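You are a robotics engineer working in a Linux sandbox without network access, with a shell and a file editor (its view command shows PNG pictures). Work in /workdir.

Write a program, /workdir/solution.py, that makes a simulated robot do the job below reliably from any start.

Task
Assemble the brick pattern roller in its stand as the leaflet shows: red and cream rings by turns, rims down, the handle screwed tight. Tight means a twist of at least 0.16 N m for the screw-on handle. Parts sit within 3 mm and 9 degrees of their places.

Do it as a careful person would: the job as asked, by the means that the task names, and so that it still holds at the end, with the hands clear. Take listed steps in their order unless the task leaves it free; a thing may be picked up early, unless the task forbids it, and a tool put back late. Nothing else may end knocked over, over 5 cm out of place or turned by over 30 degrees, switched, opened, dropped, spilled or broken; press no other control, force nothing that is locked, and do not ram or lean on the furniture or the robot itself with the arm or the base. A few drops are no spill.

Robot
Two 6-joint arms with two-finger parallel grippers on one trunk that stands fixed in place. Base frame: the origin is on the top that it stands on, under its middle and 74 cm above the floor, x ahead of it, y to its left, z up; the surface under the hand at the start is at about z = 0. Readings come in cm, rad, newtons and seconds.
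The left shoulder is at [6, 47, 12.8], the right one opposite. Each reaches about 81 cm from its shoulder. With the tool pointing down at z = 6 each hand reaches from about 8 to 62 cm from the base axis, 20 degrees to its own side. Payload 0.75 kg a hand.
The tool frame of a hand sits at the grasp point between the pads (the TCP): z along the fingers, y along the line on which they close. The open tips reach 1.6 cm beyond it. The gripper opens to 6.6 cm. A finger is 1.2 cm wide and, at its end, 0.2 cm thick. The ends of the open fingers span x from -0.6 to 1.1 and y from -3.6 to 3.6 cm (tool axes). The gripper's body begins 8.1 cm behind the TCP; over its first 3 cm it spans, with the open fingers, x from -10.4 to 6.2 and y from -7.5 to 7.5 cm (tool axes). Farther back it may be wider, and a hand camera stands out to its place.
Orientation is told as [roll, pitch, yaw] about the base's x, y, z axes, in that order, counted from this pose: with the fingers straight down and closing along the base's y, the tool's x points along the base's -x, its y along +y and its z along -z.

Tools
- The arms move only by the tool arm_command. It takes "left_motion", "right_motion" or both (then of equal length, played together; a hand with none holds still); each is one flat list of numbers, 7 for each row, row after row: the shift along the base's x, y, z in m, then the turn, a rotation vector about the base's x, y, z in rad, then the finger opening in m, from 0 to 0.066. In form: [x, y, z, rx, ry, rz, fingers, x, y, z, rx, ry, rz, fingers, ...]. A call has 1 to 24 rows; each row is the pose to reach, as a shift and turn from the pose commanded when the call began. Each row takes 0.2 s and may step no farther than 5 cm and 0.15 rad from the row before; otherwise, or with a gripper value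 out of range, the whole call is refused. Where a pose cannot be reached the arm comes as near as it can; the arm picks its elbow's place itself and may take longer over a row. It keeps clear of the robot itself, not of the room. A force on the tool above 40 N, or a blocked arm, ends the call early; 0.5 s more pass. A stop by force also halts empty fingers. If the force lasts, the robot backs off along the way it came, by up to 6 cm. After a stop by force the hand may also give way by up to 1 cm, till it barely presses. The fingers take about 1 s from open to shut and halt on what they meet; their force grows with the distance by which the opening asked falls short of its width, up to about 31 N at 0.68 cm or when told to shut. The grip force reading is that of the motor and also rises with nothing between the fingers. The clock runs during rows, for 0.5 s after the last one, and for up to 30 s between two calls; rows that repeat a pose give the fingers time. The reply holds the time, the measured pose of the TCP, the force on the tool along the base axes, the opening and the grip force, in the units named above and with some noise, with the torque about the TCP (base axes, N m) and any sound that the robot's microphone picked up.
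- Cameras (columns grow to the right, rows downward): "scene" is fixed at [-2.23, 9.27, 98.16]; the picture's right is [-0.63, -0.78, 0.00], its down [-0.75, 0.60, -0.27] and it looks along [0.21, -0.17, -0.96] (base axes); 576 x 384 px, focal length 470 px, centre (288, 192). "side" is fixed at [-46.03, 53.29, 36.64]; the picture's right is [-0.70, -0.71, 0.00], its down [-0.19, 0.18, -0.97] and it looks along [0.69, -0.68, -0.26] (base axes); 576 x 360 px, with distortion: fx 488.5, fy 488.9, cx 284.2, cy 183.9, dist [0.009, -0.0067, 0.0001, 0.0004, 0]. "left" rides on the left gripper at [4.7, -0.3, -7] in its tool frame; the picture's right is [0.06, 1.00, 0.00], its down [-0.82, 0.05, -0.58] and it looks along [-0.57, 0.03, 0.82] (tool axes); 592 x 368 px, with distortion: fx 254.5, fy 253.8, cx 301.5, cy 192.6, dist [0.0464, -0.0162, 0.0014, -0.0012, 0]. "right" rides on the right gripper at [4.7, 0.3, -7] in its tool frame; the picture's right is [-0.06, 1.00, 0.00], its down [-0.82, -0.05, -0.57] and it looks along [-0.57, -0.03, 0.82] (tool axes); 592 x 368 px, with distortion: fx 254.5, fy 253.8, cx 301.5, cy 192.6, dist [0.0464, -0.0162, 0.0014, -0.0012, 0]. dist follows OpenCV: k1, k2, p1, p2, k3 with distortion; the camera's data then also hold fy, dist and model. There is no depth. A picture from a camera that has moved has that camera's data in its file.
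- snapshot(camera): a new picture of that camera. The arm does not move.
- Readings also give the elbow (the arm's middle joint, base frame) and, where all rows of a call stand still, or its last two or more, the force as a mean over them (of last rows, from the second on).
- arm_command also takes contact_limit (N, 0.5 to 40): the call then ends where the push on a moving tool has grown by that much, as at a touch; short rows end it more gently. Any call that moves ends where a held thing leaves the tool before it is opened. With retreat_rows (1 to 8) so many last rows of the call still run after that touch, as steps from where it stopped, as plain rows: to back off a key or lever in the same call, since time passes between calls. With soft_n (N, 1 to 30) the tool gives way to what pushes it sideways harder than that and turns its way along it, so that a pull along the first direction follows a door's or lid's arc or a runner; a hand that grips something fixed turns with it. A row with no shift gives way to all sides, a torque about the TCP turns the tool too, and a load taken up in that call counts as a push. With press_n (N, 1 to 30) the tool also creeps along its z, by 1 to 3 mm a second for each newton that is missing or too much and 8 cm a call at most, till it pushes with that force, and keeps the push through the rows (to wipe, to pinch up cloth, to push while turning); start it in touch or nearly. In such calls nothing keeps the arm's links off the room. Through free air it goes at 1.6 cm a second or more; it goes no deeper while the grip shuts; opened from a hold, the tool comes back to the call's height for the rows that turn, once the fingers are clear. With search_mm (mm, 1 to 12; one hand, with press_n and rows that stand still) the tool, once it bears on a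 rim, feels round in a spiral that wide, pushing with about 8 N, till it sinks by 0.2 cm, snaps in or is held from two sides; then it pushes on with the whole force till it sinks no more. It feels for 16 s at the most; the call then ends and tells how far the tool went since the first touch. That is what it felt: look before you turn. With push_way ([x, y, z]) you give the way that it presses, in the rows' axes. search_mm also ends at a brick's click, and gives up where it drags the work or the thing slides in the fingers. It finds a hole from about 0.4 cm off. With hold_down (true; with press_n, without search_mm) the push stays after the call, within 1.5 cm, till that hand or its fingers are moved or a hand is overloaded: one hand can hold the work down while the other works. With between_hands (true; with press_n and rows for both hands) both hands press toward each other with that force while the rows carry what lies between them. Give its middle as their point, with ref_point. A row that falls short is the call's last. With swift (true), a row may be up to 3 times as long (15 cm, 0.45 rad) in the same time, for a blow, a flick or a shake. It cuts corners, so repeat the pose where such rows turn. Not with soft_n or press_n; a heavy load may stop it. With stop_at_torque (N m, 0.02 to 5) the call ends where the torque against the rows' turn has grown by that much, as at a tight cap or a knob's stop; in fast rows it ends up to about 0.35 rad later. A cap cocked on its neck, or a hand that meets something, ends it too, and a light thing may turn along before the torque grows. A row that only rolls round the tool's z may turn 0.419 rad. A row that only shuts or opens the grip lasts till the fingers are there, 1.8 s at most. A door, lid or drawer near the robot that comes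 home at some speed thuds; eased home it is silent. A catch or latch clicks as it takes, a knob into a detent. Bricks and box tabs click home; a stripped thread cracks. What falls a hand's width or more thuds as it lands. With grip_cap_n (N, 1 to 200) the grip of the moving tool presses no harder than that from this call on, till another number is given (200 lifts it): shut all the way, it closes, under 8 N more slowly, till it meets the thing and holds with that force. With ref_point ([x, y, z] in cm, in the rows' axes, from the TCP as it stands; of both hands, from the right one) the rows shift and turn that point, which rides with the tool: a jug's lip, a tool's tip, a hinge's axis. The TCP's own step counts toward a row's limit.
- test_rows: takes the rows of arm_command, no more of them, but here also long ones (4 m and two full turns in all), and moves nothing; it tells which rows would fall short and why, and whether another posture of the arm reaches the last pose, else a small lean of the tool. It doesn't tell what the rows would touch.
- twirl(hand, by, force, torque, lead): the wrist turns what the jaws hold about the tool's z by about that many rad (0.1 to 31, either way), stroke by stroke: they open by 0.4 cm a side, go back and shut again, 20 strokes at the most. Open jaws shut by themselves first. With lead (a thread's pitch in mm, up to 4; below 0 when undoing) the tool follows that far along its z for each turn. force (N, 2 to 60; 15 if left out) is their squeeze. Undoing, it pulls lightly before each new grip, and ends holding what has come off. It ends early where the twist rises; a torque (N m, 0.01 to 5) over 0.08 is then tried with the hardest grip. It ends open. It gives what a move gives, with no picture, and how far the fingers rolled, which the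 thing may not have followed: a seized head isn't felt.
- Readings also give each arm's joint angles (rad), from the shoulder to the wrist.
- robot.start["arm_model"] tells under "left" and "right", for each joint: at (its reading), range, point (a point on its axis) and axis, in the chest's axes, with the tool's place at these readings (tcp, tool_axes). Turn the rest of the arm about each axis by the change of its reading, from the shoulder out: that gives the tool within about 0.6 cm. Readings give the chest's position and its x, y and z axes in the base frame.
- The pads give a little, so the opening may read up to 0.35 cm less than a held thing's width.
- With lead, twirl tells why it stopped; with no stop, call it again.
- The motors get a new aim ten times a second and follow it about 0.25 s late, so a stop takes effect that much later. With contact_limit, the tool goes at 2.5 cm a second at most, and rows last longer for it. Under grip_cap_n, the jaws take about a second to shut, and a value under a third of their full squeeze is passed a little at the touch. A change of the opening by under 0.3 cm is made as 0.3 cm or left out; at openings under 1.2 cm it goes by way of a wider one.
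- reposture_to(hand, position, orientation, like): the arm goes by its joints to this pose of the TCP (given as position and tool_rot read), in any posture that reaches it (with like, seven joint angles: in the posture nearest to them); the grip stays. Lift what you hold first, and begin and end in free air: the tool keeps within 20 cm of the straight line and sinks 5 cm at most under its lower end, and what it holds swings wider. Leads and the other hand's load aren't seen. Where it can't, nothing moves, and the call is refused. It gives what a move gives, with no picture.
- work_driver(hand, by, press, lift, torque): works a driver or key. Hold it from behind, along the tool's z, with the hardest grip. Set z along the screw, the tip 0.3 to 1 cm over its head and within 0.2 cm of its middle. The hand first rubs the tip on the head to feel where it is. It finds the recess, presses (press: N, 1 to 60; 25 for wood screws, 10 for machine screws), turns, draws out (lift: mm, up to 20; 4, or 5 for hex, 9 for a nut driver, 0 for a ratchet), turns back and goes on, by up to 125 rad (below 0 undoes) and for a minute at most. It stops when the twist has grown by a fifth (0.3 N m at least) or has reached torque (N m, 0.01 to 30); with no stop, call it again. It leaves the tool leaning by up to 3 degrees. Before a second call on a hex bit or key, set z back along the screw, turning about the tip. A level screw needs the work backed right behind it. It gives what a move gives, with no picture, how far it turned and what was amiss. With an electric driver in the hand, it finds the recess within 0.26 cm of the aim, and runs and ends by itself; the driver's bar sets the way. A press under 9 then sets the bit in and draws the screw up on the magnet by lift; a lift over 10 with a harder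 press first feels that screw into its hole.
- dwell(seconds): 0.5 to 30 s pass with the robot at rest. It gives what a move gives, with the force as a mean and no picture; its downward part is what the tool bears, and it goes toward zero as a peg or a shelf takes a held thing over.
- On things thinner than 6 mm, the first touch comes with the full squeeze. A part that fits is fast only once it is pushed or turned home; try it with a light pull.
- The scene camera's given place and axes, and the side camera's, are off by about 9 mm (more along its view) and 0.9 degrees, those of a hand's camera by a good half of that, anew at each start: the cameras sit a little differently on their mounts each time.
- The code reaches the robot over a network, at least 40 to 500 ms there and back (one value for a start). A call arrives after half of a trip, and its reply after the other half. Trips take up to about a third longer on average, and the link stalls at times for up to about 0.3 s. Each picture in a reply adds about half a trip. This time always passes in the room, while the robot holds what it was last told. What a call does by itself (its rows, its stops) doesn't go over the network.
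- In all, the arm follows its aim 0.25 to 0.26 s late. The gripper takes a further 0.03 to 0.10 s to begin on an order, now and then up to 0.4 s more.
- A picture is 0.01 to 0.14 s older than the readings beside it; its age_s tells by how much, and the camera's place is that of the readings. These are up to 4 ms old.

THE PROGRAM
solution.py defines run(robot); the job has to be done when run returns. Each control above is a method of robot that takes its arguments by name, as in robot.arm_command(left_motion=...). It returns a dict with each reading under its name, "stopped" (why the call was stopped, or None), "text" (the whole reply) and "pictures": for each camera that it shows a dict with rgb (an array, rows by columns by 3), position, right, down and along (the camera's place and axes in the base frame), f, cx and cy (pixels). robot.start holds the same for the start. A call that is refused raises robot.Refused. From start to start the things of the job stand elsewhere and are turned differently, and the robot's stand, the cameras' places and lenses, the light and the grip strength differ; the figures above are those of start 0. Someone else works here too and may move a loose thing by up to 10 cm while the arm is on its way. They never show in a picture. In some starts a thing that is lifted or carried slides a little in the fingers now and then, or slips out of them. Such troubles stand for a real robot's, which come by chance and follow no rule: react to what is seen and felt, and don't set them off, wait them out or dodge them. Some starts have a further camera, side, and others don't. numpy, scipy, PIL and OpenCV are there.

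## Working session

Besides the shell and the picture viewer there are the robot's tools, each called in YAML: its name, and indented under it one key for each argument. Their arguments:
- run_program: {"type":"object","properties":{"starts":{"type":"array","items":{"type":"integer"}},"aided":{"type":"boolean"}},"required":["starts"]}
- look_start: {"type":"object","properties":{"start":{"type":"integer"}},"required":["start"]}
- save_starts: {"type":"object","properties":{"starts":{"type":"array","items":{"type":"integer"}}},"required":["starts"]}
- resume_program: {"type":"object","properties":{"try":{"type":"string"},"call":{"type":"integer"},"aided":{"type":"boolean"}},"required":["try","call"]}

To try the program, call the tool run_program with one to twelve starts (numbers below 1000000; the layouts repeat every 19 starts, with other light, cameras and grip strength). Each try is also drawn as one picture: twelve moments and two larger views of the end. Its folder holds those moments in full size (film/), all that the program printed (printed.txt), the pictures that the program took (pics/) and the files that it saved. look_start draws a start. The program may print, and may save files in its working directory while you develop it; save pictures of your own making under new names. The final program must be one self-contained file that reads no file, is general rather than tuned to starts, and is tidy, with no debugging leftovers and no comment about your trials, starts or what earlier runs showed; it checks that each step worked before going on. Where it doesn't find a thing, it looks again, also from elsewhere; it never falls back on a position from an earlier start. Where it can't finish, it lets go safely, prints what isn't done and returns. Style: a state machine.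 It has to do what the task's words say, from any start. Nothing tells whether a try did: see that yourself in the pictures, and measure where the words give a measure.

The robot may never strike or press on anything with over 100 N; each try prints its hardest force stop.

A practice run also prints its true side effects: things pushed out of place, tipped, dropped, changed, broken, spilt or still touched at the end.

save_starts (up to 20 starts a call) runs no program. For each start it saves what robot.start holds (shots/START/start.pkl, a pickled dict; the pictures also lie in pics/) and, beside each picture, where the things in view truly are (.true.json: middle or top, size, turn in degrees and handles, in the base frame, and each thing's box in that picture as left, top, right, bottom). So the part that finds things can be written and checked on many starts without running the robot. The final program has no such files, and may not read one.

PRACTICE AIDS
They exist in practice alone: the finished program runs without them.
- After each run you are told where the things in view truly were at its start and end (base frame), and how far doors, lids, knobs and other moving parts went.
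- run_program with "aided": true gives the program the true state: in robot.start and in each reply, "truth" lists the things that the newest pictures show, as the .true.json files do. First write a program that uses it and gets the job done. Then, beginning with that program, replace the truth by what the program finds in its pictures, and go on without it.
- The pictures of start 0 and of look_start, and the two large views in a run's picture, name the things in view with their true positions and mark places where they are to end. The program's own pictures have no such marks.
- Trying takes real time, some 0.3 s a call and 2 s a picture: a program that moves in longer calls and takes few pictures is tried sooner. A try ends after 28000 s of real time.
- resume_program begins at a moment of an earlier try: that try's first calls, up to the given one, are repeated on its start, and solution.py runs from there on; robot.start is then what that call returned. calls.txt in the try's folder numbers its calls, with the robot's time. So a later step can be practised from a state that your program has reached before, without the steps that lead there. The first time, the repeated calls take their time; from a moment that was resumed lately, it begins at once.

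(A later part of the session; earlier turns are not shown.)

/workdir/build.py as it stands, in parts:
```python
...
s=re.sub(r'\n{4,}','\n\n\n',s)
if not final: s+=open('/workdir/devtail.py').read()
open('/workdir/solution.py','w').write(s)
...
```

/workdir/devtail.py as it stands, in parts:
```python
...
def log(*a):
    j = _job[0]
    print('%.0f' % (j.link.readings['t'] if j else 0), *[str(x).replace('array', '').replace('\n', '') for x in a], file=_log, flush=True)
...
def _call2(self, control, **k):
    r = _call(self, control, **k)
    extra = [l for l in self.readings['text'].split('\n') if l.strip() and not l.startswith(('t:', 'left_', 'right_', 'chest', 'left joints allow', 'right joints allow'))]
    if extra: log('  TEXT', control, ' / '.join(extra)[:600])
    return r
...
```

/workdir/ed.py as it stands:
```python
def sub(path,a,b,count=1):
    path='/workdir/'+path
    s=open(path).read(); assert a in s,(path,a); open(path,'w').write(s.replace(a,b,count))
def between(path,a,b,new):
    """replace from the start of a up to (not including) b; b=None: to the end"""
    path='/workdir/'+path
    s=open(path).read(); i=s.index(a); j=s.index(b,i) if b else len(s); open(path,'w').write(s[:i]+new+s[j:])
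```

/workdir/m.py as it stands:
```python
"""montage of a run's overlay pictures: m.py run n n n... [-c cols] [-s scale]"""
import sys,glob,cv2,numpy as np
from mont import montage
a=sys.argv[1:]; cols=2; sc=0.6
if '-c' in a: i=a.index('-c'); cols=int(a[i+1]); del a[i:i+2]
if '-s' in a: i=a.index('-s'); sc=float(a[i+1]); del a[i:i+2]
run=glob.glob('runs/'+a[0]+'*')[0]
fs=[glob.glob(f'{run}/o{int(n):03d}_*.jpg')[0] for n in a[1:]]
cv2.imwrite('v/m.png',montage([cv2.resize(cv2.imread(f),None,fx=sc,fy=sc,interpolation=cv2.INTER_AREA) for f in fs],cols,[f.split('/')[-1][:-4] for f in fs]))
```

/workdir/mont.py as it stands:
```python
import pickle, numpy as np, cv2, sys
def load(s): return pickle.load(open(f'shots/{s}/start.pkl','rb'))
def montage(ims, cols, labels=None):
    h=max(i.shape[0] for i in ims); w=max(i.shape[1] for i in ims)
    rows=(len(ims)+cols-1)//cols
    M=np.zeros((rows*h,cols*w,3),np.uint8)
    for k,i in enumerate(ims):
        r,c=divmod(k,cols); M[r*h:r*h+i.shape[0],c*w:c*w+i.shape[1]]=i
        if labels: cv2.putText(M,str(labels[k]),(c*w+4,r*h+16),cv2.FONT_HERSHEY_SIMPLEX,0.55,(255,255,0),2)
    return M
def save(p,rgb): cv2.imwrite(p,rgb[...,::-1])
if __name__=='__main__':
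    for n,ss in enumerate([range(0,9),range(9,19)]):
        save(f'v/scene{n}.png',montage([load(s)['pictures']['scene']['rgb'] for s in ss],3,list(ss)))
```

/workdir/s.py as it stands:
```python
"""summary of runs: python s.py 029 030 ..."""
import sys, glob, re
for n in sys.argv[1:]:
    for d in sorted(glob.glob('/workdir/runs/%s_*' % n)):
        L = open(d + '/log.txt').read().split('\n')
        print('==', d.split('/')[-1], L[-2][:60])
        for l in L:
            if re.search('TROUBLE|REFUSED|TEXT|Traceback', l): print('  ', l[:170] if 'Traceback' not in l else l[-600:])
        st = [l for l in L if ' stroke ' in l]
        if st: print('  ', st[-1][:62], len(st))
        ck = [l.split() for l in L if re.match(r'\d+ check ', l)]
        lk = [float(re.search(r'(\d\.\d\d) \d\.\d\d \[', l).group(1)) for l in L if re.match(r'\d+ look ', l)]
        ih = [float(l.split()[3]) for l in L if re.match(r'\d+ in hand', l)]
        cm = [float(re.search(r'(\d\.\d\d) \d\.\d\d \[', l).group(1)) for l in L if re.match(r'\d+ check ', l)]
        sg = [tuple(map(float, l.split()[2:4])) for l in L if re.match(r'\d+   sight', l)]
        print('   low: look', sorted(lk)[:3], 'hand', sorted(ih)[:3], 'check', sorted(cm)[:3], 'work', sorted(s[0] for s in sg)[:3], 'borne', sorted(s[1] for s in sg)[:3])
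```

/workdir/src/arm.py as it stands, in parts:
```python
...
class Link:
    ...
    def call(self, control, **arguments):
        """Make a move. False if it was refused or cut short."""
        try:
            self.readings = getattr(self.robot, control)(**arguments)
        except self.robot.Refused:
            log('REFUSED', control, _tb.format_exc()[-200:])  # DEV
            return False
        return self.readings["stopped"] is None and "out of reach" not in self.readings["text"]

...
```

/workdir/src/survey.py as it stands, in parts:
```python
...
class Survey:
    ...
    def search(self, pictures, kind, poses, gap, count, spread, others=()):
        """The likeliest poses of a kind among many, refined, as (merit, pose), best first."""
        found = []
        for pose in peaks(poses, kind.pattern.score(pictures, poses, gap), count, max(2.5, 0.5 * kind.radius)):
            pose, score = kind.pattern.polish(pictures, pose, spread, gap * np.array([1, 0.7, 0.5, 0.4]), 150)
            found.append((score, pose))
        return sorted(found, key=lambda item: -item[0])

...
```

```bash
cd /workdir; ls runs | tail -4; python s.py 029 030 031 032
```

```text
029_start1
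029_start11
029_start3
029_start4
== 029_start1 1212 real time 732 cpu 76
   1   TEXT arm_command head pan, tilt: [-0.311, 1.143]
   3   TEXT reposture_to head pan, tilt: [-0.311, 1.143]
   5   TEXT arm_command head pan, tilt: [-0.311, 1.143]
   7   TEXT reposture_to head pan, tilt: [-0.311, 1.143]
   11   TEXT arm_command head pan, tilt: [-0.311, 1.143]
   15   TEXT arm_command head pan, tilt: [-0.311, 1.143]
   17   TEXT arm_command head pan, tilt: [-0.311, 1.143]
   19   TEXT arm_command head pan, tilt: [-0.311, 1.143]
   21   TEXT arm_command head pan, tilt: [-0.311, 1.143]
   25   TEXT arm_command head pan, tilt: [-0.311, 1.143]
   27   TEXT arm_command head pan, tilt: [-0.311, 1.143]
   29   TEXT arm_command head pan, tilt: [-0.311, 1.143]
   33   TEXT arm_command head pan, tilt: [-0.311, 1.143]
   38   TEXT arm_command head pan, tilt: [-0.311, 1.143]
   41   TEXT arm_command head pan, tilt: [-0.311, 1.143]
   44   TEXT arm_command head pan, tilt: [-0.311, 1.143]
   48   TEXT arm_command head pan, tilt: [-0.311, 1.143]
   50   TEXT arm_command head pan, tilt: [-0.311, 1.143]
   52   TEXT arm_command head pan, tilt: [-0.311, 1.143]
   55   TEXT arm_command head pan, tilt: [-0.311, 1.143]
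   61   TEXT arm_command head pan, tilt: [-0.311, 1.143]
   65   TEXT arm_command head pan, tilt: [-0.311, 1.143]
   69   TEXT arm_command head pan, tilt: [-0.311, 1.143]
   74   TEXT arm_command head pan, tilt: [-0.311, 1.143]
   107   TEXT arm_command head pan, tilt: [-0.311, 1.143]
   109   TEXT arm_command head pan, tilt: [-0.311, 1.143]
   110   TEXT arm_command head pan, tilt: [-0.311, 1.143]
   112   TEXT arm_command head pan, tilt: [-0.311, 1.143]
   114   TEXT arm_command head pan, tilt: [-0.311, 1.143]
   115   TEXT arm_command head pan, tilt: [-0.311, 1.143]
   116   TEXT arm_command head pan, tilt: [-0.311, 1.143]
   118   TEXT arm_command head pan, tilt: [-0.311, 1.143]
   119   TEXT arm_command head pan, tilt: [-0.311, 1.143]
   119 TROUBLE the axle lay awkwardly -> set_down
   124   TEXT arm_command head pan, tilt: [-0.311, 1.143]
   126   TEXT arm_command head pan, tilt: [-0.311, 1.143]
   129   TEXT arm_command head pan, tilt: [-0.311, 1.143]
   130   TEXT arm_command head pan, tilt: [-0.311, 1.143]
   133   TEXT arm_command head pan, tilt: [-0.311, 1.143]
   135   TEXT arm_command head pan, tilt: [-0.311, 1.143]
   136   TEXT arm_command head pan, tilt: [-0.311, 1.143]
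   138   TEXT arm_command head pan, tilt: [-0.311, 1.143]
   140   TEXT arm_command head pan, tilt: [-0.311, 1.143]
   141   TEXT arm_command head pan, tilt: [-0.311, 1.143]
   142   TEXT arm_command head pan, tilt: [-0.311, 1.143]
   144   TEXT arm_command head pan, tilt: [-0.311, 1.143]
   146   TEXT arm_command right hand out of reach, approached as far as the arm can: row 9 (row 9: joint 5 at its end (1 is at the shoulder); short by 0.7 cm and 0.0 rad) / 
   146 TROUBLE the way to the stand is blocked -> find_stand
   150   TEXT arm_command head pan, tilt: [-0.311, 1.143]
   156   TEXT arm_command head pan, tilt: [-0.311, 1.143]
   159   TEXT arm_command head pan, tilt: [-0.311, 1.143]
   163   TEXT arm_command head pan, tilt: [-0.311, 1.143]
   170   TEXT arm_command head pan, tilt: [-0.311, 1.143]
   172   TEXT arm_command head pan, tilt: [-0.311, 1.143]
   173   TEXT arm_command head pan, tilt: [-0.311, 1.143]
   175   TEXT arm_command head pan, tilt: [-0.311, 1.143]
   182   TEXT arm_command head pan, tilt: [-0.311, 1.143]
   183   TEXT arm_command head pan, tilt: [-0.311, 1.143]
   184   TEXT arm_command head pan, tilt: [-0.311, 1.143]
   186   TEXT arm_command head pan, tilt: [-0.311, 1.143]
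   188   TEXT arm_command head pan, tilt: [-0.311, 1.143]
   189   TEXT arm_command head pan, tilt: [-0.311, 1.143]
   190   TEXT arm_command head pan, tilt: [-0.311, 1.143]
   191   TEXT arm_command head pan, tilt: [-0.311, 1.143]
   192   TEXT arm_command head pan, tilt: [-0.311, 1.143]
   193   TEXT arm_command head pan, tilt: [-0.311, 1.143]
   194   TEXT arm_command head pan, tilt: [-0.311, 1.143]
   196   TEXT arm_command head pan, tilt: [-0.311, 1.143]
   197   TEXT arm_command head pan, tilt: [-0.311, 1.143]
   198   TEXT arm_command head pan, tilt: [-0.311, 1.143]
   198 TROUBLE the axle is stuck on its way -> pick
   203   TEXT arm_command head pan, tilt: [-0.311, 1.143]
   206   TEXT arm_command head pan, tilt: [-0.311, 1.143]
   208   TEXT arm_command head pan, tilt: [-0.311, 1.143]
   209   TEXT arm_command head pan, tilt: [-0.311, 1.143]
   211   TEXT arm_command head pan, tilt: [-0.311, 1.143]
   212   TEXT arm_command head pan, tilt: [-0.311, 1.143]
   214   TEXT arm_command head pan, tilt: [-0.311, 1.143]
   215   TEXT arm_command head pan, tilt: [-0.311, 1.143]
   216   TEXT arm_command head pan, tilt: [-0.311, 1.143]
   218   TEXT arm_command head pan, tilt: [-0.311, 1.143]
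   219   TEXT arm_command head pan, tilt: [-0.311, 1.143]
   223   TEXT arm_command head pan, tilt: [-0.311, 1.143]
   226   TEXT arm_command head pan, tilt: [-0.311, 1.143]
   228   TEXT arm_command head pan, tilt: [-0.311, 1.143]
   229   TEXT arm_command head pan, tilt: [-0.311, 1.143]
   231   TEXT arm_command head pan, tilt: [-0.311, 1.143]
   232   TEXT arm_command head pan, tilt: [-0.311, 1.143]
   233   TEXT arm_command head pan, tilt: [-0.311, 1.143]
   234   TEXT arm_command head pan, tilt: [-0.311, 1.143]
   235   TEXT arm_command head pan, tilt: [-0.311, 1.143]
   236   TEXT arm_command head pan, tilt: [-0.311, 1.143]
   237   TEXT arm_command head pan, tilt: [-0.311, 1.143]
   239   TEXT arm_command head pan, tilt: [-0.311, 1.143]
   240   TEXT arm_command head pan, tilt: [-0.311, 1.143]
   241   TEXT arm_command head pan, tilt: [-0.311, 1.143]
   245   TEXT arm_command head pan, tilt: [-0.311, 1.143]
   249   TEXT arm_command head pan, tilt: [-0.311, 1.143]
   251   TEXT arm_command head pan, tilt: [-0.311, 1.143]
   252   TEXT arm_command head pan, tilt: [-0.311, 1.143]
   254   TEXT arm_command head pan, tilt: [-0.311, 1.143]
   256   TEXT arm_command head pan, tilt: [-0.311, 1.143]
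   257   TEXT arm_command head pan, tilt: [-0.311, 1.143]
   258   TEXT arm_command head pan, tilt: [-0.311, 1.143]
   260   TEXT arm_command head pan, tilt: [-0.311, 1.143]
   265   TEXT arm_command head pan, tilt: [-0.311, 1.143]
   269   TEXT arm_command head pan, tilt: [-0.311, 1.143]
   271   TEXT arm_command head pan, tilt: [-0.311, 1.143]
   272   TEXT arm_command head pan, tilt: [-0.311, 1.143]
   274   TEXT arm_command head pan, tilt: [-0.311, 1.143]
   276   TEXT arm_command head pan, tilt: [-0.311, 1.143]
   278   TEXT arm_command head pan, tilt: [-0.311, 1.143]
   278   TEXT arm_command head pan, tilt: [-0.311, 1.143]
   280   TEXT arm_command head pan, tilt: [-0.311, 1.143]
   280   TEXT arm_command head pan, tilt: [-0.311, 1.143]
   281   TEXT arm_command head pan, tilt: [-0.311, 1.143]
   282   TEXT arm_command head pan, tilt: [-0.311, 1.143]
   284   TEXT arm_command head pan, tilt: [-0.311, 1.143]
   285   TEXT arm_command head pan, tilt: [-0.311, 1.143]
   286   TEXT arm_command head pan, tilt: [-0.311, 1.143]
   286   TEXT arm_command head pan, tilt: [-0.311, 1.143]
   288   TEXT arm_command head pan, tilt: [-0.311, 1.143]
   289   TEXT arm_command head pan, tilt: [-0.311, 1.143]
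   296   TEXT arm_command head pan, tilt: [-0.311, 1.143]
   298   TEXT arm_command head pan, tilt: [-0.311, 1.143]
   301   TEXT arm_command head pan, tilt: [-0.311, 1.143]
   303   TEXT arm_command head pan, tilt: [-0.311, 1.143]
   305   TEXT arm_command head pan, tilt: [-0.311, 1.143]
   306   TEXT arm_command head pan, tilt: [-0.311, 1.143]
   307   TEXT arm_command head pan, tilt: [-0.311, 1.143]
   309   TEXT arm_command head pan, tilt: [-0.311, 1.143]
   313   TEXT arm_command head pan, tilt: [-0.311, 1.143]
   317   TEXT arm_command head pan, tilt: [-0.311, 1.143]
   319   TEXT arm_command head pan, tilt: [-0.311, 1.143]
   320   TEXT arm_command head pan, tilt: [-0.311, 1.143]
   322   TEXT arm_command head pan, tilt: [-0.311, 1.143]
   324   TEXT arm_command head pan, tilt: [-0.311, 1.143]
   326   TEXT arm_command head pan, tilt: [-0.311, 1.143]
   327   TEXT arm_command head pan, tilt: [-0.311, 1.143]
   329   TEXT arm_command head pan, tilt: [-0.311, 1.143]
   330   TEXT arm_command head pan, tilt: [-0.311, 1.143]
   331   TEXT arm_command head pan, tilt: [-0.311, 1.143]
   332   TEXT arm_command head pan, tilt: [-0.311, 1.143]
   333   TEXT arm_command head pan, tilt: [-0.311, 1.143]
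   335   TEXT arm_command head pan, tilt: [-0.311, 1.143]
   336   TEXT arm_command head pan, tilt: [-0.311, 1.143]
   336   TEXT arm_command head pan, tilt: [-0.311, 1.143]
   338   TEXT arm_command head pan, tilt: [-0.311, 1.143]
   339   TEXT arm_command head pan, tilt: [-0.311, 1.143]
   340   TEXT arm_command head pan, tilt: [-0.311, 1.143]
   342   TEXT arm_command head pan, tilt: [-0.311, 1.143]
   343   TEXT arm_command head pan, tilt: [-0.311, 1.143]
   347   TEXT arm_command head pan, tilt: [-0.311, 1.143]
   353   TEXT arm_command head pan, tilt: [-0.311, 1.143]
   355   TEXT arm_command head pan, tilt: [-0.311, 1.143]
   357   TEXT arm_command head pan, tilt: [-0.311, 1.143]
   359   TEXT arm_command head pan, tilt: [-0.311, 1.143]
   360   TEXT arm_command head pan, tilt: [-0.311, 1.143]
   362   TEXT arm_command head pan, tilt: [-0.311, 1.143]
   363   TEXT arm_command head pan, tilt: [-0.311, 1.143]
   365   TEXT arm_command head pan, tilt: [-0.311, 1.143]
   366   TEXT arm_command head pan, tilt: [-0.311, 1.143]
   368   TEXT arm_command head pan, tilt: [-0.311, 1.143]
   374   TEXT arm_command head pan, tilt: [-0.311, 1.143]
   377   TEXT arm_command head pan, tilt: [-0.311, 1.143]
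   381   TEXT arm_command head pan, tilt: [-0.311, 1.143]
   383   TEXT arm_command head pan, tilt: [-0.311, 1.143]
   385   TEXT arm_command head pan, tilt: [-0.311, 1.143]
   386   TEXT arm_command head pan, tilt: [-0.311, 1.143]
   388   TEXT arm_command head pan, tilt: [-0.311, 1.143]
   390   TEXT arm_command head pan, tilt: [-0.311, 1.143]
   391   TEXT arm_command head pan, tilt: [-0.311, 1.143]
   393   TEXT arm_command head pan, tilt: [-0.311, 1.143]
   394   TEXT arm_command head pan, tilt: [-0.311, 1.143]
   395   TEXT arm_command head pan, tilt: [-0.311, 1.143]
   396   TEXT arm_command head pan, tilt: [-0.311, 1.143]
   397   TEXT arm_command head pan, tilt: [-0.311, 1.143]
   398   TEXT arm_command head pan, tilt: [-0.311, 1.143]
   398   TEXT arm_command head pan, tilt: [-0.311, 1.143]
   400   TEXT arm_command head pan, tilt: [-0.311, 1.143]
   401   TEXT arm_command head pan, tilt: [-0.311, 1.143]
   402   TEXT arm_command head pan, tilt: [-0.311, 1.143]
   404   TEXT arm_command head pan, tilt: [-0.311, 1.143]
   404 TROUBLE the cream ring is stuck on its way -> pick
   410   TEXT arm_command head pan, tilt: [-0.311, 1.143]
   411   TEXT arm_command head pan, tilt: [-0.311, 1.143]
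   414   TEXT arm_command head pan, tilt: [-0.311, 1.143]
   416   TEXT arm_command head pan, tilt: [-0.311, 1.143]
   418   TEXT arm_command head pan, tilt: [-0.311, 1.143]
   419   TEXT arm_command head pan, tilt: [-0.311, 1.143]
   421   TEXT arm_command head pan, tilt: [-0.311, 1.143]
   422   TEXT arm_command head pan, tilt: [-0.311, 1.143]
   424   TEXT arm_command head pan, tilt: [-0.311, 1.143]
   425   TEXT arm_command head pan, tilt: [-0.311, 1.143]
   427   TEXT arm_command head pan, tilt: [-0.311, 1.143]
   429   TEXT arm_command head pan, tilt: [-0.311, 1.143]
   432   TEXT arm_command head pan, tilt: [-0.311, 1.143]
   435   TEXT arm_command head pan, tilt: [-0.311, 1.143]
   436   TEXT arm_command head pan, tilt: [-0.311, 1.143]
   438   TEXT arm_command head pan, tilt: [-0.311, 1.143]
   440   TEXT arm_command head pan, tilt: [-0.311, 1.143]
   441   TEXT arm_command head pan, tilt: [-0.311, 1.143]
   442   TEXT arm_command head pan, tilt: [-0.311, 1.143]
   443   TEXT arm_command head pan, tilt: [-0.311, 1.143]
   444   TEXT arm_command head pan, tilt: [-0.311, 1.143]
   445   TEXT arm_command head pan, tilt: [-0.311, 1.143]
   446   TEXT arm_command head pan, tilt: [-0.311, 1.143]
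   447   TEXT arm_command head pan, tilt: [-0.311, 1.143]
   448   TEXT arm_command head pan, tilt: [-0.311, 1.143]
   450   TEXT arm_command head pan, tilt: [-0.311, 1.143]
   451   TEXT arm_command head pan, tilt: [-0.311, 1.143]
   457   TEXT arm_command head pan, tilt: [-0.311, 1.143]
   458   TEXT arm_command head pan, tilt: [-0.311, 1.143]
   461   TEXT arm_command head pan, tilt: [-0.311, 1.143]
   463   TEXT arm_command head pan, tilt: [-0.311, 1.143]
   463 TROUBLE the red ring is not as it was seen -> look_round
   468   TEXT arm_command head pan, tilt: [-0.311, 1.143]
   469   TEXT arm_command head pan, tilt: [-0.311, 1.143]
   474   TEXT arm_command head pan, tilt: [-0.311, 1.143]
   477   TEXT arm_command head pan, tilt: [-0.311, 1.143]
   480   TEXT arm_command head pan, tilt: [-0.311, 1.143]
   481   TEXT arm_command head pan, tilt: [-0.311, 1.143]
   484   TEXT arm_command head pan, tilt: [-0.311, 1.143]
   487   TEXT arm_command head pan, tilt: [-0.311, 1.143]
   489   TEXT arm_command head pan, tilt: [-0.311, 1.143]
   491   TEXT arm_command head pan, tilt: [-0.311, 1.143]
   495   TEXT arm_command head pan, tilt: [-0.311, 1.143]
   500   TEXT arm_command head pan, tilt: [-0.311, 1.143]
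   503   TEXT arm_command head pan, tilt: [-0.311, 1.143]
   506   TEXT arm_command head pan, tilt: [-0.311, 1.143]
   511   TEXT arm_command head pan, tilt: [-0.311, 1.143]
   512   TEXT arm_command head pan, tilt: [-0.311, 1.143]
   515   TEXT arm_command head pan, tilt: [-0.311, 1.143]
   517   TEXT arm_command head pan, tilt: [-0.311, 1.143]
   521   TEXT arm_command head pan, tilt: [-0.311, 1.143]
   524   TEXT arm_command head pan, tilt: [-0.311, 1.143]
   528   TEXT arm_command head pan, tilt: [-0.311, 1.143]
   533   TEXT arm_command head pan, tilt: [-0.311, 1.143]
   549   TEXT arm_command head pan, tilt: [-0.311, 1.143]
   551   TEXT arm_command head pan, tilt: [-0.311, 1.143]
   552   TEXT arm_command head pan, tilt: [-0.311, 1.143]
   554   TEXT arm_command head pan, tilt: [-0.311, 1.143]
   556   TEXT arm_command head pan, tilt: [-0.311, 1.143]
   557   TEXT arm_command head pan, tilt: [-0.311, 1.143]
   559   TEXT arm_command head pan, tilt: [-0.311, 1.143]
   560   TEXT arm_command head pan, tilt: [-0.311, 1.143]
   562   TEXT arm_command head pan, tilt: [-0.311, 1.143]
   566   TEXT arm_command head pan, tilt: [-0.311, 1.143]
   569   TEXT arm_command head pan, tilt: [-0.311, 1.143]
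   572   TEXT arm_command head pan, tilt: [-0.311, 1.143]
   573   TEXT arm_command head pan, tilt: [-0.311, 1.143]
   575   TEXT arm_command head pan, tilt: [-0.311, 1.143]
   576   TEXT arm_command head pan, tilt: [-0.311, 1.143]
   578   TEXT arm_command head pan, tilt: [-0.311, 1.143]
   579   TEXT arm_command head pan, tilt: [-0.311, 1.143]
   580   TEXT arm_command head pan, tilt: [-0.311, 1.143]
< truncated lines 263-402 >
..._command head pan, tilt: [-0.311, 1.143]
   850   TEXT arm_command head pan, tilt: [-0.311, 1.143]
   854   TEXT arm_command head pan, tilt: [-0.311, 1.143]
   855   TEXT arm_command head pan, tilt: [-0.311, 1.143]
   856   TEXT arm_command head pan, tilt: [-0.311, 1.143]
   863   TEXT arm_command head pan, tilt: [-0.311, 1.143]
   865   TEXT arm_command head pan, tilt: [-0.311, 1.143]
   869   TEXT arm_command head pan, tilt: [-0.311, 1.143]
   870   TEXT arm_command head pan, tilt: [-0.311, 1.143]
   871   TEXT arm_command head pan, tilt: [-0.311, 1.143]
   878   TEXT arm_command head pan, tilt: [-0.311, 1.143]
   879   TEXT arm_command head pan, tilt: [-0.311, 1.143]
   883   TEXT arm_command head pan, tilt: [-0.311, 1.143]
   885   TEXT arm_command head pan, tilt: [-0.311, 1.143]
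   886   TEXT arm_command head pan, tilt: [-0.311, 1.143]
   887   TEXT arm_command head pan, tilt: [-0.311, 1.143] / stopped in row 3 (right hand): the torque grew by the amount asked; the commanded pose is now the measured one
   888   TEXT arm_command head pan, tilt: [-0.311, 1.143]
   893   TEXT arm_command head pan, tilt: [-0.311, 1.143]
   894   TEXT arm_command head pan, tilt: [-0.311, 1.143]
   898   TEXT arm_command head pan, tilt: [-0.311, 1.143]
   900   TEXT arm_command head pan, tilt: [-0.311, 1.143]
   901   TEXT arm_command head pan, tilt: [-0.311, 1.143]
   902   TEXT arm_command head pan, tilt: [-0.311, 1.143] / stopped in row 3 (right hand): the torque grew by the amount asked; the commanded pose is now the measured one
   903   TEXT arm_command head pan, tilt: [-0.311, 1.143]
   908   TEXT arm_command head pan, tilt: [-0.311, 1.143]
   910   TEXT arm_command head pan, tilt: [-0.311, 1.143]
   914   TEXT arm_command head pan, tilt: [-0.311, 1.143]
   915   TEXT arm_command head pan, tilt: [-0.311, 1.143]
   916   TEXT arm_command head pan, tilt: [-0.311, 1.143]
   922   TEXT arm_command head pan, tilt: [-0.311, 1.143]
   923   TEXT arm_command head pan, tilt: [-0.311, 1.143]
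   928   TEXT arm_command head pan, tilt: [-0.311, 1.143]
   929   TEXT arm_command head pan, tilt: [-0.311, 1.143]
   930   TEXT arm_command head pan, tilt: [-0.311, 1.143]
   931   TEXT arm_command head pan, tilt: [-0.311, 1.143] / stopped in row 3 (right hand): the torque grew by the amount asked; the commanded pose is now the measured one
   932   TEXT arm_command head pan, tilt: [-0.311, 1.143]
   936   TEXT arm_command head pan, tilt: [-0.311, 1.143]
   939   TEXT arm_command head pan, tilt: [-0.311, 1.143]
   943   TEXT arm_command head pan, tilt: [-0.311, 1.143]
   944   TEXT arm_command head pan, tilt: [-0.311, 1.143]
   945   TEXT arm_command head pan, tilt: [-0.311, 1.143]
   946   TEXT arm_command head pan, tilt: [-0.311, 1.143] / stopped in row 4 (right hand): the torque grew by the amount asked; the commanded pose is now the measured one
   947   TEXT arm_command head pan, tilt: [-0.311, 1.143]
   951   TEXT arm_command head pan, tilt: [-0.311, 1.143]
   953   TEXT arm_command head pan, tilt: [-0.311, 1.143]
   957   TEXT arm_command head pan, tilt: [-0.311, 1.143]
   958   TEXT arm_command head pan, tilt: [-0.311, 1.143]
   960   TEXT arm_command head pan, tilt: [-0.311, 1.143]
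   961   TEXT arm_command head pan, tilt: [-0.311, 1.143] / stopped in row 3 (right hand): the torque grew by the amount asked; the commanded pose is now the measured one
   962   TEXT arm_command head pan, tilt: [-0.311, 1.143]
   966   TEXT arm_command head pan, tilt: [-0.311, 1.143]
   968   TEXT arm_command head pan, tilt: [-0.311, 1.143]
   972   TEXT arm_command head pan, tilt: [-0.311, 1.143]
   973   TEXT arm_command head pan, tilt: [-0.311, 1.143]
   974   TEXT arm_command head pan, tilt: [-0.311, 1.143]
   976   TEXT arm_command head pan, tilt: [-0.311, 1.143] / stopped in row 4 (right hand): the torque grew by the amount asked; the commanded pose is now the measured one
   977   TEXT arm_command head pan, tilt: [-0.311, 1.143]
   982   TEXT arm_command head pan, tilt: [-0.311, 1.143]
   984   TEXT arm_command head pan, tilt: [-0.311, 1.143]
   988   TEXT arm_command head pan, tilt: [-0.311, 1.143]
   989   TEXT arm_command head pan, tilt: [-0.311, 1.143]
   990   TEXT arm_command head pan, tilt: [-0.311, 1.143]
   991   TEXT arm_command head pan, tilt: [-0.311, 1.143] / stopped in row 3 (right hand): the torque grew by the amount asked; the commanded pose is now the measured one
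   992   TEXT arm_command head pan, tilt: [-0.311, 1.143]
   998   TEXT arm_command head pan, tilt: [-0.311, 1.143]
   1000   TEXT arm_command head pan, tilt: [-0.311, 1.143]
   1004   TEXT arm_command head pan, tilt: [-0.311, 1.143]
   1005   TEXT arm_command head pan, tilt: [-0.311, 1.143]
   1006   TEXT arm_command head pan, tilt: [-0.311, 1.143]
   1008   TEXT arm_command head pan, tilt: [-0.311, 1.143] / stopped in row 3 (right hand): the torque grew by the amount asked; the commanded pose is now the measured one
   1009   TEXT arm_command head pan, tilt: [-0.311, 1.143]
   1014   TEXT arm_command head pan, tilt: [-0.311, 1.143]
   1015   TEXT arm_command head pan, tilt: [-0.311, 1.143]
   1020   TEXT arm_command head pan, tilt: [-0.311, 1.143]
   1021   TEXT arm_command head pan, tilt: [-0.311, 1.143]
   1022   TEXT arm_command head pan, tilt: [-0.311, 1.143]
   1023   TEXT arm_command head pan, tilt: [-0.311, 1.143] / stopped in row 3 (right hand): the torque grew by the amount asked; the commanded pose is now the measured one
   1024   TEXT arm_command head pan, tilt: [-0.311, 1.143]
   1028   TEXT arm_command head pan, tilt: [-0.311, 1.143]
   1030   TEXT arm_command head pan, tilt: [-0.311, 1.143]
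   1034   TEXT arm_command head pan, tilt: [-0.311, 1.143]
   1035   TEXT arm_command head pan, tilt: [-0.311, 1.143]
   1036   TEXT arm_command head pan, tilt: [-0.311, 1.143]
   1037   TEXT arm_command head pan, tilt: [-0.311, 1.143] / stopped in row 3 (right hand): the torque grew by the amount asked; the commanded pose is now the measured one
   1038   TEXT arm_command head pan, tilt: [-0.311, 1.143]
   1044   TEXT arm_command head pan, tilt: [-0.311, 1.143]
   1045   TEXT arm_command head pan, tilt: [-0.311, 1.143]
   1050   TEXT arm_command head pan, tilt: [-0.311, 1.143]
   1051   TEXT arm_command head pan, tilt: [-0.311, 1.143]
   1052   TEXT arm_command head pan, tilt: [-0.311, 1.143]
   1053   TEXT arm_command head pan, tilt: [-0.311, 1.143] / stopped in row 3 (right hand): the torque grew by the amount asked; the commanded pose is now the measured one
   1054   TEXT arm_command head pan, tilt: [-0.311, 1.143]
   1058   TEXT arm_command head pan, tilt: [-0.311, 1.143]
   1060   TEXT arm_command head pan, tilt: [-0.311, 1.143]
   1064   TEXT arm_command head pan, tilt: [-0.311, 1.143]
   1065   TEXT arm_command head pan, tilt: [-0.311, 1.143]
   1066   TEXT arm_command head pan, tilt: [-0.311, 1.143]
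   1068   TEXT arm_command head pan, tilt: [-0.311, 1.143] / stopped in row 3 (right hand): the torque grew by the amount asked; the commanded pose is now the measured one
   1068   TEXT arm_command head pan, tilt: [-0.311, 1.143]
   1074   TEXT arm_command head pan, tilt: [-0.311, 1.143]
   1076   TEXT arm_command head pan, tilt: [-0.311, 1.143]
   1080   TEXT arm_command head pan, tilt: [-0.311, 1.143]
   1081   TEXT arm_command head pan, tilt: [-0.311, 1.143]
   1082   TEXT arm_command head pan, tilt: [-0.311, 1.143]
   1084   TEXT arm_command head pan, tilt: [-0.311, 1.143] / stopped in row 3 (right hand): the torque grew by the amount asked; the commanded pose is now the measured one
   1084   TEXT arm_command head pan, tilt: [-0.311, 1.143]
   1091   TEXT arm_command head pan, tilt: [-0.311, 1.143]
   1092   TEXT arm_command head pan, tilt: [-0.311, 1.143]
   1096   TEXT arm_command head pan, tilt: [-0.311, 1.143]
   1098   TEXT arm_command head pan, tilt: [-0.311, 1.143]
   1098   TEXT arm_command head pan, tilt: [-0.311, 1.143]
   1100   TEXT arm_command head pan, tilt: [-0.311, 1.143] / stopped in row 3 (right hand): the torque grew by the amount asked; the commanded pose is now the measured one
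   1101   TEXT arm_command head pan, tilt: [-0.311, 1.143]
   1105   TEXT arm_command head pan, tilt: [-0.311, 1.143]
   1106   TEXT arm_command head pan, tilt: [-0.311, 1.143]
   1110   TEXT arm_command head pan, tilt: [-0.311, 1.143]
   1112   TEXT arm_command head pan, tilt: [-0.311, 1.143]
   1112   TEXT arm_command head pan, tilt: [-0.311, 1.143]
   1114   TEXT arm_command head pan, tilt: [-0.311, 1.143] / stopped in row 3 (right hand): the torque grew by the amount asked; the commanded pose is now the measured one
   1115   TEXT arm_command head pan, tilt: [-0.311, 1.143]
   1120   TEXT arm_command head pan, tilt: [-0.311, 1.143]
   1121   TEXT arm_command head pan, tilt: [-0.311, 1.143]
   1126   TEXT arm_command head pan, tilt: [-0.311, 1.143]
   1127   TEXT arm_command head pan, tilt: [-0.311, 1.143]
   1128   TEXT arm_command head pan, tilt: [-0.311, 1.143]
   1129   TEXT arm_command head pan, tilt: [-0.311, 1.143] / stopped in row 3 (right hand): the torque grew by the amount asked; the commanded pose is now the measured one
   1130   TEXT arm_command head pan, tilt: [-0.311, 1.143]
   1136   TEXT arm_command head pan, tilt: [-0.311, 1.143]
   1137   TEXT arm_command head pan, tilt: [-0.311, 1.143]
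   1141   TEXT arm_command head pan, tilt: [-0.311, 1.143]
   1143   TEXT arm_command head pan, tilt: [-0.311, 1.143]
   1144   TEXT arm_command head pan, tilt: [-0.311, 1.143]
   1145   TEXT arm_command head pan, tilt: [-0.311, 1.143] / stopped in row 3 (right hand): the torque grew by the amount asked; the commanded pose is now the measured one
   1146   TEXT arm_command head pan, tilt: [-0.311, 1.143]
   1152   TEXT arm_command head pan, tilt: [-0.311, 1.143]
   1153   TEXT arm_command head pan, tilt: [-0.311, 1.143]
   1157   TEXT arm_command head pan, tilt: [-0.311, 1.143]
   1158   TEXT arm_command head pan, tilt: [-0.311, 1.143]
   1159   TEXT arm_command head pan, tilt: [-0.311, 1.143]
   1166   TEXT arm_command head pan, tilt: [-0.311, 1.143]
   1167   TEXT arm_command head pan, tilt: [-0.311, 1.143]
   1172   TEXT arm_command head pan, tilt: [-0.311, 1.143]
   1173   TEXT arm_command head pan, tilt: [-0.311, 1.143]
   1174   TEXT arm_command head pan, tilt: [-0.311, 1.143]
   1175   TEXT arm_command head pan, tilt: [-0.311, 1.143] / stopped in row 3 (right hand): the torque grew by the amount asked; the commanded pose is now the measured one
   1176   TEXT arm_command head pan, tilt: [-0.311, 1.143]
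   1180   TEXT arm_command head pan, tilt: [-0.311, 1.143]
   1181   TEXT arm_command head pan, tilt: [-0.311, 1.143]
   1186   TEXT arm_command head pan, tilt: [-0.311, 1.143]
   1187   TEXT arm_command head pan, tilt: [-0.311, 1.143]
   1188   TEXT arm_command head pan, tilt: [-0.311, 1.143]
   1189   TEXT arm_command head pan, tilt: [-0.311, 1.143] / stopped in row 3 (right hand): the torque grew by the amount asked; the commanded pose is now the measured one
   1190   TEXT arm_command head pan, tilt: [-0.311, 1.143]
   1194   TEXT arm_command head pan, tilt: [-0.311, 1.143] / stopped in row 9 (right hand): the torque grew by the amount asked; the commanded pose is now the measured one
   1195   TEXT arm_command head pan, tilt: [-0.311, 1.143]
   1196   TEXT arm_command head pan, tilt: [-0.311, 1.143]
   1197   TEXT arm_command head pan, tilt: [-0.311, 1.143]
   1199   TEXT arm_command head pan, tilt: [-0.311, 1.143]
   1202   TEXT arm_command head pan, tilt: [-0.311, 1.143]
   1208   TEXT arm_command head pan, tilt: [-0.311, 1.143]
   1212   TEXT arm_command head pan, tilt: [-0.311, 1.143]
   1196 stroke 0.67 turns 5.66 True twist 0.334 rise 0.292 [ 0.16 64
   low: look [0.1, 1.16, 1.18] hand [0.67, 0.69, 0.69] check [1.12, 1.17, 1.22] work [0.0, 0.28, 0.6] borne [0.49, 0.56, 0.57]
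== 029_start11 1004 real time 658 cpu 261
   101 TROUBLE the fingers missed the axle -> look_round
   200 TROUBLE the fingers missed the axle -> look_round
   298 TROUBLE the fingers missed the axle -> look_round
   397 TROUBLE the fingers missed the axle -> look_round
   497 TROUBLE the fingers missed the axle -> look_round
   592 TROUBLE the fingers missed the axle -> look_round
   701 TROUBLE the fingers missed the axle -> look_round
   807 TROUBLE the fingers missed the axle -> look_round
   908 TROUBLE the fingers missed the axle -> look_round
   1001 TROUBLE the way to the stand is blocked -> find_stand
   )() |   File "solution.py", line 1534, in carry |     if not self.world.travel(arm, postures[costs.argmin(), 0]): |            ~~~~~~~~~~~~~~~~~^^^^^^^^^^^^^^^^^^^^^^^^^^^^^^^^^^ |   File "solution.py", line 902, in travel |     return arm.follow(up[1:]) and arm.swing(down[-1]) and arm.follow(down[-2::-1] if down[1:] else []) |            ~~~~~~~~~~^^^^^^^^ |   File "solution.py", line 683, in follow |     jump = step_between(self.chain.tool(self.aim), self.chain.tool(aims[0])) |                                                                    ~~~~^^^ | IndexError: list index out of range | 
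   low: look [1.13, 1.3, 1.31] hand [0.71] check [] work [] borne []
== 029_start3 945 real time 616 cpu 59
   155 TROUBLE the fingers did not get round the end disc -> choose
   200   TEXT arm_command left hand out of reach, approached as far as the arm can: row 3 (row 3: the arm would meet the robot's body; short by 0.5 cm and 0.017 rad)
   201 TROUBLE the fingers did not get round the red ring -> choose
   210   TEXT arm_command left hand out of reach, approached as far as the arm can: row 2 (row 2: the arm would meet the robot's body; short by 0.6 cm and 0.0 rad)
   211 TROUBLE the fingers did not get round the red ring -> choose
   251 TROUBLE the red ring is stuck on its way -> pick
   929   TEXT arm_command stopped in row 16 (left hand): the torque grew by the amount asked; the commanded pose is now the measured one
   931 stroke 0.04 turns 5.67 True twist 0.362 rise 0.325 [ 0.02  25
   low: look [1.04, 1.04, 1.13] hand [0.57, 0.59, 0.61] check [1.06, 1.09, 1.11] work [0.53, 0.56, 0.6] borne [0.55, 0.56, 0.58]
== 029_start4 917 real time 567 cpu 70
   1   TEXT arm_command left hand out of reach, approached as far as the arm can: row 3 (row 3: joint 5 at its end (1 is at the shoulder); short by 1.9 cm and 0.017 rad)
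   139 TROUBLE the axle did not go on -> carry
   411 TROUBLE the red ring is not as it was seen -> look_round
   897   TEXT arm_command stopped in row 16 (right hand): the torque grew by the amount asked; the commanded pose is now the measured one
   902 stroke 1.43 turns 5.67 True twist 0.359 rise 0.311 [-0.017 28
   low: look [0.2, 1.19, 1.21] hand [0.66, 0.66, 0.66] check [1.3, 1.31, 1.34] work [0.0, 0.0, 0.0] borne [0.65, 0.65, 0.67]
```

```bash
cd /workdir; python - <<'EOF'
from ed import *
sub('devtail.py', "('t:', 'left_',", "('t:', 'head pan', 'left_',")
sub('s.py', """        for l in L:
            if re.search('TROUBLE|REFUSED|TEXT|Traceback', l): print('  ', l[:170] if 'Traceback' not in l else l[-600:])
""", """        out = [l for l in L if re.search('TROUBLE|REFUSED|TEXT|Traceback', l) and not re.search(r'torque grew|head pan.*\\]$', l)]
        for l in out[:12]: print('  ', l.replace('hand out of reach, approached as far as the arm can', 'OOR').replace('TROUBLE ', '').replace('TEXT arm_command ', '')[:130] if 'Traceback' not in l else l[-500:])
        if out[12:]: print('   ...', len(out), out[-1][-300:])
""")
sub('src/arm.py', "log('REFUSED', control, _tb.format_exc()[-200:])", "log('REFUSED', control, _tb.format_exc().split('Refused: ')[-1][:300], str(arguments)[:400])")
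EOF
cat > l.sh <<'EOF'
#!/bin/bash
# l.sh RUN from to [exclude-regex] [width]
awk -v a=$2 -v b=$3 '$1>=a && $1<=b' /workdir/runs/$1/log.txt | grep -v -E "head pan.*\]$" | grep -v -E "${4:-   miss |settle|travel|  pic }" | sed 's/  */ /g' | cut -c1-${5:-170} | head -${6:-60}
EOF
chmod +x l.sh; ./l.sh 029_start11 75 101; echo; grep -n "REFUSED" runs/029_start3/log.txt | cut -c1-300; ./l.sh 029_start3 140 155 "xxx"; sed -n 70,90p runs/029_start3/calls.txt | cut -c1-250 | grep -i -B1 -A1 refus
```

```text
94 look axle 1.46 0.79 [ 0.212 0.127 -0.052 -0.005 -0.008 0.005]
94 truth axle [ 43.1 -32.5 1.4] err [ 0.5 0.7 -0.07] yaw -98.0 err 27.0 tilt 93.4/94
95 look axle 1.31 0.68 [-0.036 0.039 0.075 0.002 -0. 0. ]
95 truth axle [ 43.1 -32.5 1.4] err [ 0.57 0.69 -0.03] yaw -98.0 err 26.9 tilt 93.4/94
96 at grasp [ 0.062 0.029 0.158 -0.004 -0.002 0.002]
98 gripped 2.81
101 TROUBLE the fingers missed the axle -> look_round
101 STATE look_round call 54 done 0

146 miss right [ 4. -2. -9. 9. 7. 3.] lead [ -1. -24. -5. 6. -0. 7.]
146 travel left height 20 margin 0.00 least 5.20 [ 1.164 0.755 0.981 0.481 1.152 -1.324]
152 miss left [ 4. 8. -3. -3. -5. -3.] lead [ 3. 1. -1. 6. -12. -2.]
152 look end disc 1.04 0.67 [ 0.014 0.115 -0.252 0.059 0.057 -0.054]
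152 pic 10 pick
152 truth end disc [ 20.5 -14. 1.3] err [-0.23 0.07 0.02] yaw -90.0 err -1.2 tilt 0.7/0
154 miss left [ -2. -4. 19. 6. -11. -5.] lead [ 0. -2. -15. 8. 4. 3.]
154 settle 0 [ 0.243 -0.089 0.219 0.002 -0.003 -0.005]
154 settle 1 [ 0.243 -0.089 0.219 0.002 -0.003 -0.005]
155 miss left [ 4. 18. -5. -1. 14. 1.] lead [ -0. -24. 1. 4. 11. -1.]
155 TROUBLE the fingers did not get round the end disc -> choose
155 STATE choose call 89 done 1
155 STATE pick call 89 done 1
155 plan end disc 5.4 left lean 30 [ 20.274 -13.927 0.866] [ 1.175 0.73 1.031 0.458 1.098 -1.095]
155 travel left height 0 margin 0.00 least 3.81 [ 1.175 0.73 1.031 0.458 1.098 -1.095]
```

```bash
cd /workdir; grep -E " plan |gripped|in hand|route|at grasp" runs/029_start11/log.txt | sed 's/  */ /g' | cut -c1-150 | awk 'NR<=6 || NR>24'; ./l.sh 029_start11 990 1005 "   miss |settle" | tail -12; python m.py 029_start11 1 2 19 20 -s 0.5 -c 2
```

```text
61 plan axle 2.6 right lean 90 [ 36.389 -31.228 1.901] [ 0.452 0.236 1.758 -0.041 1.253 0.573]
96 at grasp [ 0.062 0.029 0.158 -0.004 -0.002 0.002]
98 gripped 2.81
161 plan axle 2.7 right lean 90 [ 36.41 -31.2 1.797] [ 0.445 0.229 1.77 -0.031 1.237 0.571]
196 at grasp [-0.114 -0.078 -0.184 0.001 0.003 0.003]
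198 gripped 2.81
870 plan axle 2.4 right lean 90 [ 36.328 -32.326 1.86 ] [ 0.438 0.219 1.784 -0.056 1.239 0.533]
903 at grasp [ 0.104 0.02 -0.085 -0.005 0. -0. ]
905 gripped 2.81
968 plan axle 10.5 right lean 90 [ 36.163 -32.385 2.057] [ 0.071 0.252 1.825 0.484 1.113 -0.066]
998 at grasp [ 0.015 -0.033 -0.307 0. 0.001 0.007]
1000 gripped 1.33
1001 in hand 0.71 [ 0.289 -0.054 0.092 0.005 -0.01 0.002] width 1.33
1001 route 2.1600265575307915
1004 route 2.1643592288710134
1001 STATE carry call 522 done 0
1001 route 2.1600265575307915
1001 travel right height 36 margin -4.23 least -1.73 [ 0.947 0.191 2.345 -0.97 -1.184 0.482]
1001 TROUBLE the way to the stand is blocked -> find_stand
1001 STATE find_stand call 522 done 0
1001 travel right height 0 margin 0.00 least 1.64 [ 0.25 -0.75 2. 0. 1.5 0.25]
1004 stand [(1.27, ([17.488, -3.385])), (0.67, ([16.266, 1.187])), (0.56, ([11.654, 1.296])), (0.61, ([31.723, -7.131])), (0.42, ([10.857, -5.362]))]
1004 STATE carry call 524 done 0
1004 route 2.1643592288710134
1004 travel right height 0 margin 0.00 least 1.52 [ 0.951 0.184 2.343 -0.973 -1.173 0.495]
1004 Traceback (most recent call last): | File "solution.py", line 1810, in run | else: _run(robot) | ~~~~^^^^^^^ | File "solution.py", line 1748, in run | Job(robot).run
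1004 real time 658 cpu 261
```

View /workdir/v/m.png

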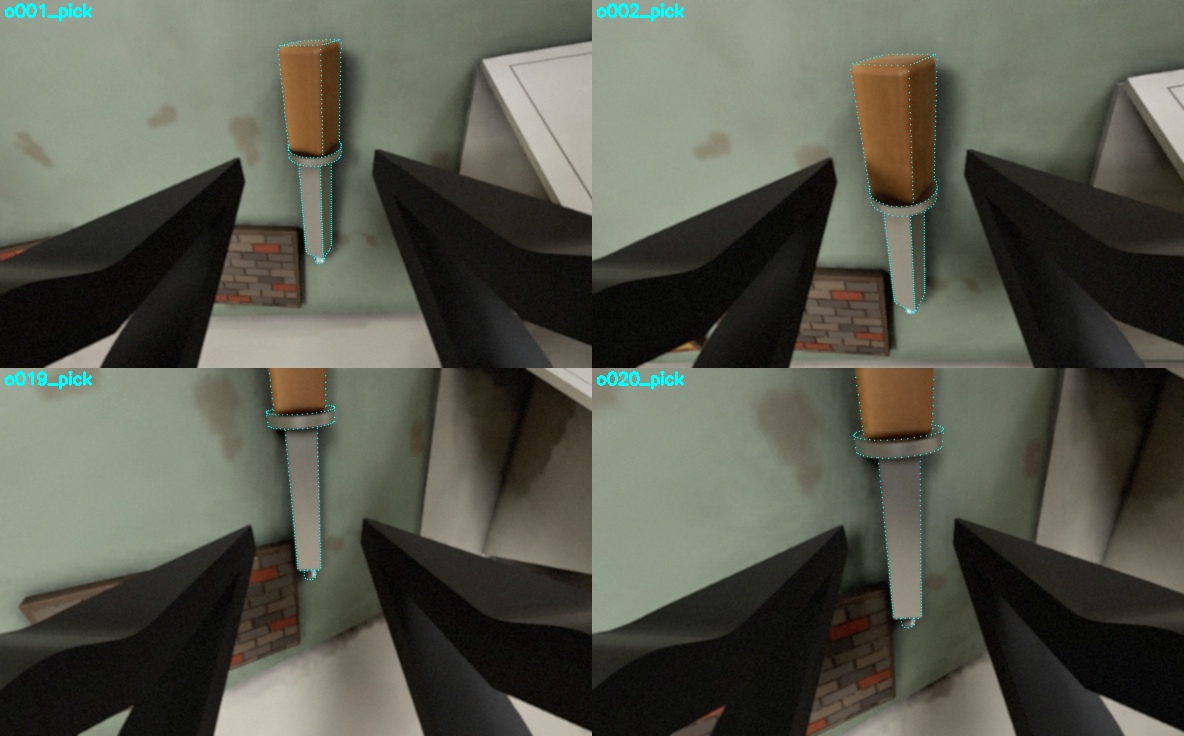

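```bash
cd /workdir; grep "waist limit" runs/029_start3/log.txt | cut -c1-30; ./l.sh 029_start3 185 222 "   miss |  pic |STATE|truth" 150; ./l.sh 029_start3 235 251 "   miss |  pic |STATE|travel|settle" 150
```

```text
3 waist limit 1.33 left hand w
6 waist limit 1.33 right hand 
185 lower 4.6 [-0.019 0.097 4.594 -0. 0.003 -0.002] [1.1, -2.0, 6.1]
186 lower 3.1 [ 0.089 0.022 3.269 -0.004 0.002 0.001] [0.1, -1.4, 5.5]
187 lower 1.6 [-0.115 -0.003 1.638 -0.003 0.002 0.004] [-0.1, -1.1, 4.9]
188 lower 0.0 [-0.176 0.003 -0.01 -0.005 0.002 -0.003] [0.9, -2.0, 4.0]
191 work 0.66 [-0.082 -0.278 0.306 0.002 -0.008 0.001]
191 check end disc 0.66 1.09 0.58 [-0.016 0.122 -0.137] tilt 0.5
191 plan red ring 4.6 left lean 20 [13.927 31.098 1.066] [ 0.784 -0.648 2.635 0.264 1.058 -1.315]
191 travel right height 0 margin 0.00 least 5.92 [ 0.25 -0.75 2. 0. 1.5 0.25]
196 travel left height 0 margin 0.00 least 0.42 [ 0.784 -0.648 2.635 0.264 1.058 -1.315]
198 look red ring 1.33 0.66 [ 0.029 -0.052 -0.099 -0.048 0.071 -0.006]
200 TEXT arm_command left hand out of reach, approached as far as the arm can: row 3 (row 3: the arm would meet the robot's body; short by 0.5 cm and 
200 settle 0 [-0.342 -0.04 -0.54 -0.002 0.003 -0.008]
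201 TROUBLE the fingers did not get round the red ring -> choose
201 plan red ring 4.8 left lean 30 [13.978 31.068 0.967] [ 0.426 -0.331 2.524 0.465 1.256 -2.295]
201 travel left height 0 margin 0.00 least -0.67 [ 0.426 -0.331 2.524 0.465 1.256 -2.295]
203 look red ring 1.28 0.64 [ 0.068 -0.107 -0.125 0.004 0.017 -0.007]
204 settle 0 [-0.149 -0.101 0.013 0.002 -0.006 -0.003]
206 settle 1 [-0.142 0.022 0.091 0.005 -0.008 0.003]
207 settle 2 [-0.015 -0.129 -0.018 -0.001 0.002 -0.003]
208 settle end [ 0.037 0.146 0.008 -0.004 -0.002 -0.003]
208 look red ring 1.34 0.68 [-0.022 -0.076 -0.033 -0.003 -0.003 -0.007]
210 TEXT arm_command left hand out of reach, approached as far as the arm can: row 2 (row 2: the arm would meet the robot's body; short by 0.6 cm and 
211 TROUBLE the fingers did not get round the red ring -> choose
211 plan red ring 5.2 left lean 30 [14.088 30.915 0.808] [ 0.513 -0.204 2.424 0.406 1.309 -2.452]
211 travel left height 0 margin 0.00 least 2.58 [ 0.513 -0.204 2.424 0.406 1.309 -2.452]
212 look red ring 1.31 0.65 [-0.046 0.049 -0.047 0.003 0.005 -0.002]
214 settle 0 [ 0.159 -0.158 -0.022 0.007 0.006 0.003]
216 settle 1 [ 0.152 -0.118 -0.008 0.002 0. 0.008]
217 settle 2 [-0.009 -0.178 0.022 0.006 0.002 -0.003]
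218 settle end [ 0.018 0.003 0.055 0.001 -0.001 0.001]
218 look red ring 1.36 0.68 [ 0.025 -0.086 0.02 -0.004 -0.003 0.008]
220 at grasp [ 0.029 -0.003 -0.06 0.002 -0.002 -0.006]
222 gripped 4.45
240 lower 7.9 [ 0.07 0.082 8.046 -0.004 0.001 0.004] [1.5, -3.3, 5.1]
240 lower 7.4 [ 0.016 0.159 7.352 -0.001 0.003 0.004] [1.6, -3.8, 4.9]
242 lower 6.8 [ 0.006 0.128 6.836 -0.005 0.002 0.004] [0.7, -2.7, 5.1]
242 lower 6.2 [ 0.085 -0.003 6.132 -0.005 0.001 0.003] [0.7, -2.2, 5.1]
243 lower 5.2 [ 0.076 -0.026 5.247 -0.006 0.001 0.004] [1.4, -1.5, 4.4]
244 lower 3.7 [-0. 0.123 3.7 -0.005 0.003 0.002] [1.0, -2.4, 6.2]
245 lower 2.2 [ 0.046 0.012 2.272 -0.004 0.003 0.004] [1.2, -2.7, 5.8]
246 lower 0.7 [ 0.064 0.022 0.727 -0.007 -0. 0.006] [0.3, -2.9, 5.5]
247 lower 0.0 [ 0.057 -0.028 0.056 -0.011 0. 0.004] [2.8, -4.4, 6.6]
251 work 0.65 [ 0.041 0.264 -0.192 0.016 -0.021 -0. ]
251 check red ring 0.65 1.38 0.74 [-0.046 -0.288 0.506] tilt 1.5
251 truth red ring [14.4 3.8 8.7] err [-0.2 -0.31 0.4 ] yaw -88.0 err -1.3 tilt 1.6/0
251 truth axle [14.4 3.8 9.1] err [-0.16 -0.01 -0.15] yaw -88.0 err -0.4 tilt 0.1/0
251 TROUBLE the red ring is stuck on its way -> pick
251 plan red ring 4.0 left lean 30 [14.198 3.501 8.555] [ 1.108 0.138 1.715 0.522 1.179 -1.408]
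```

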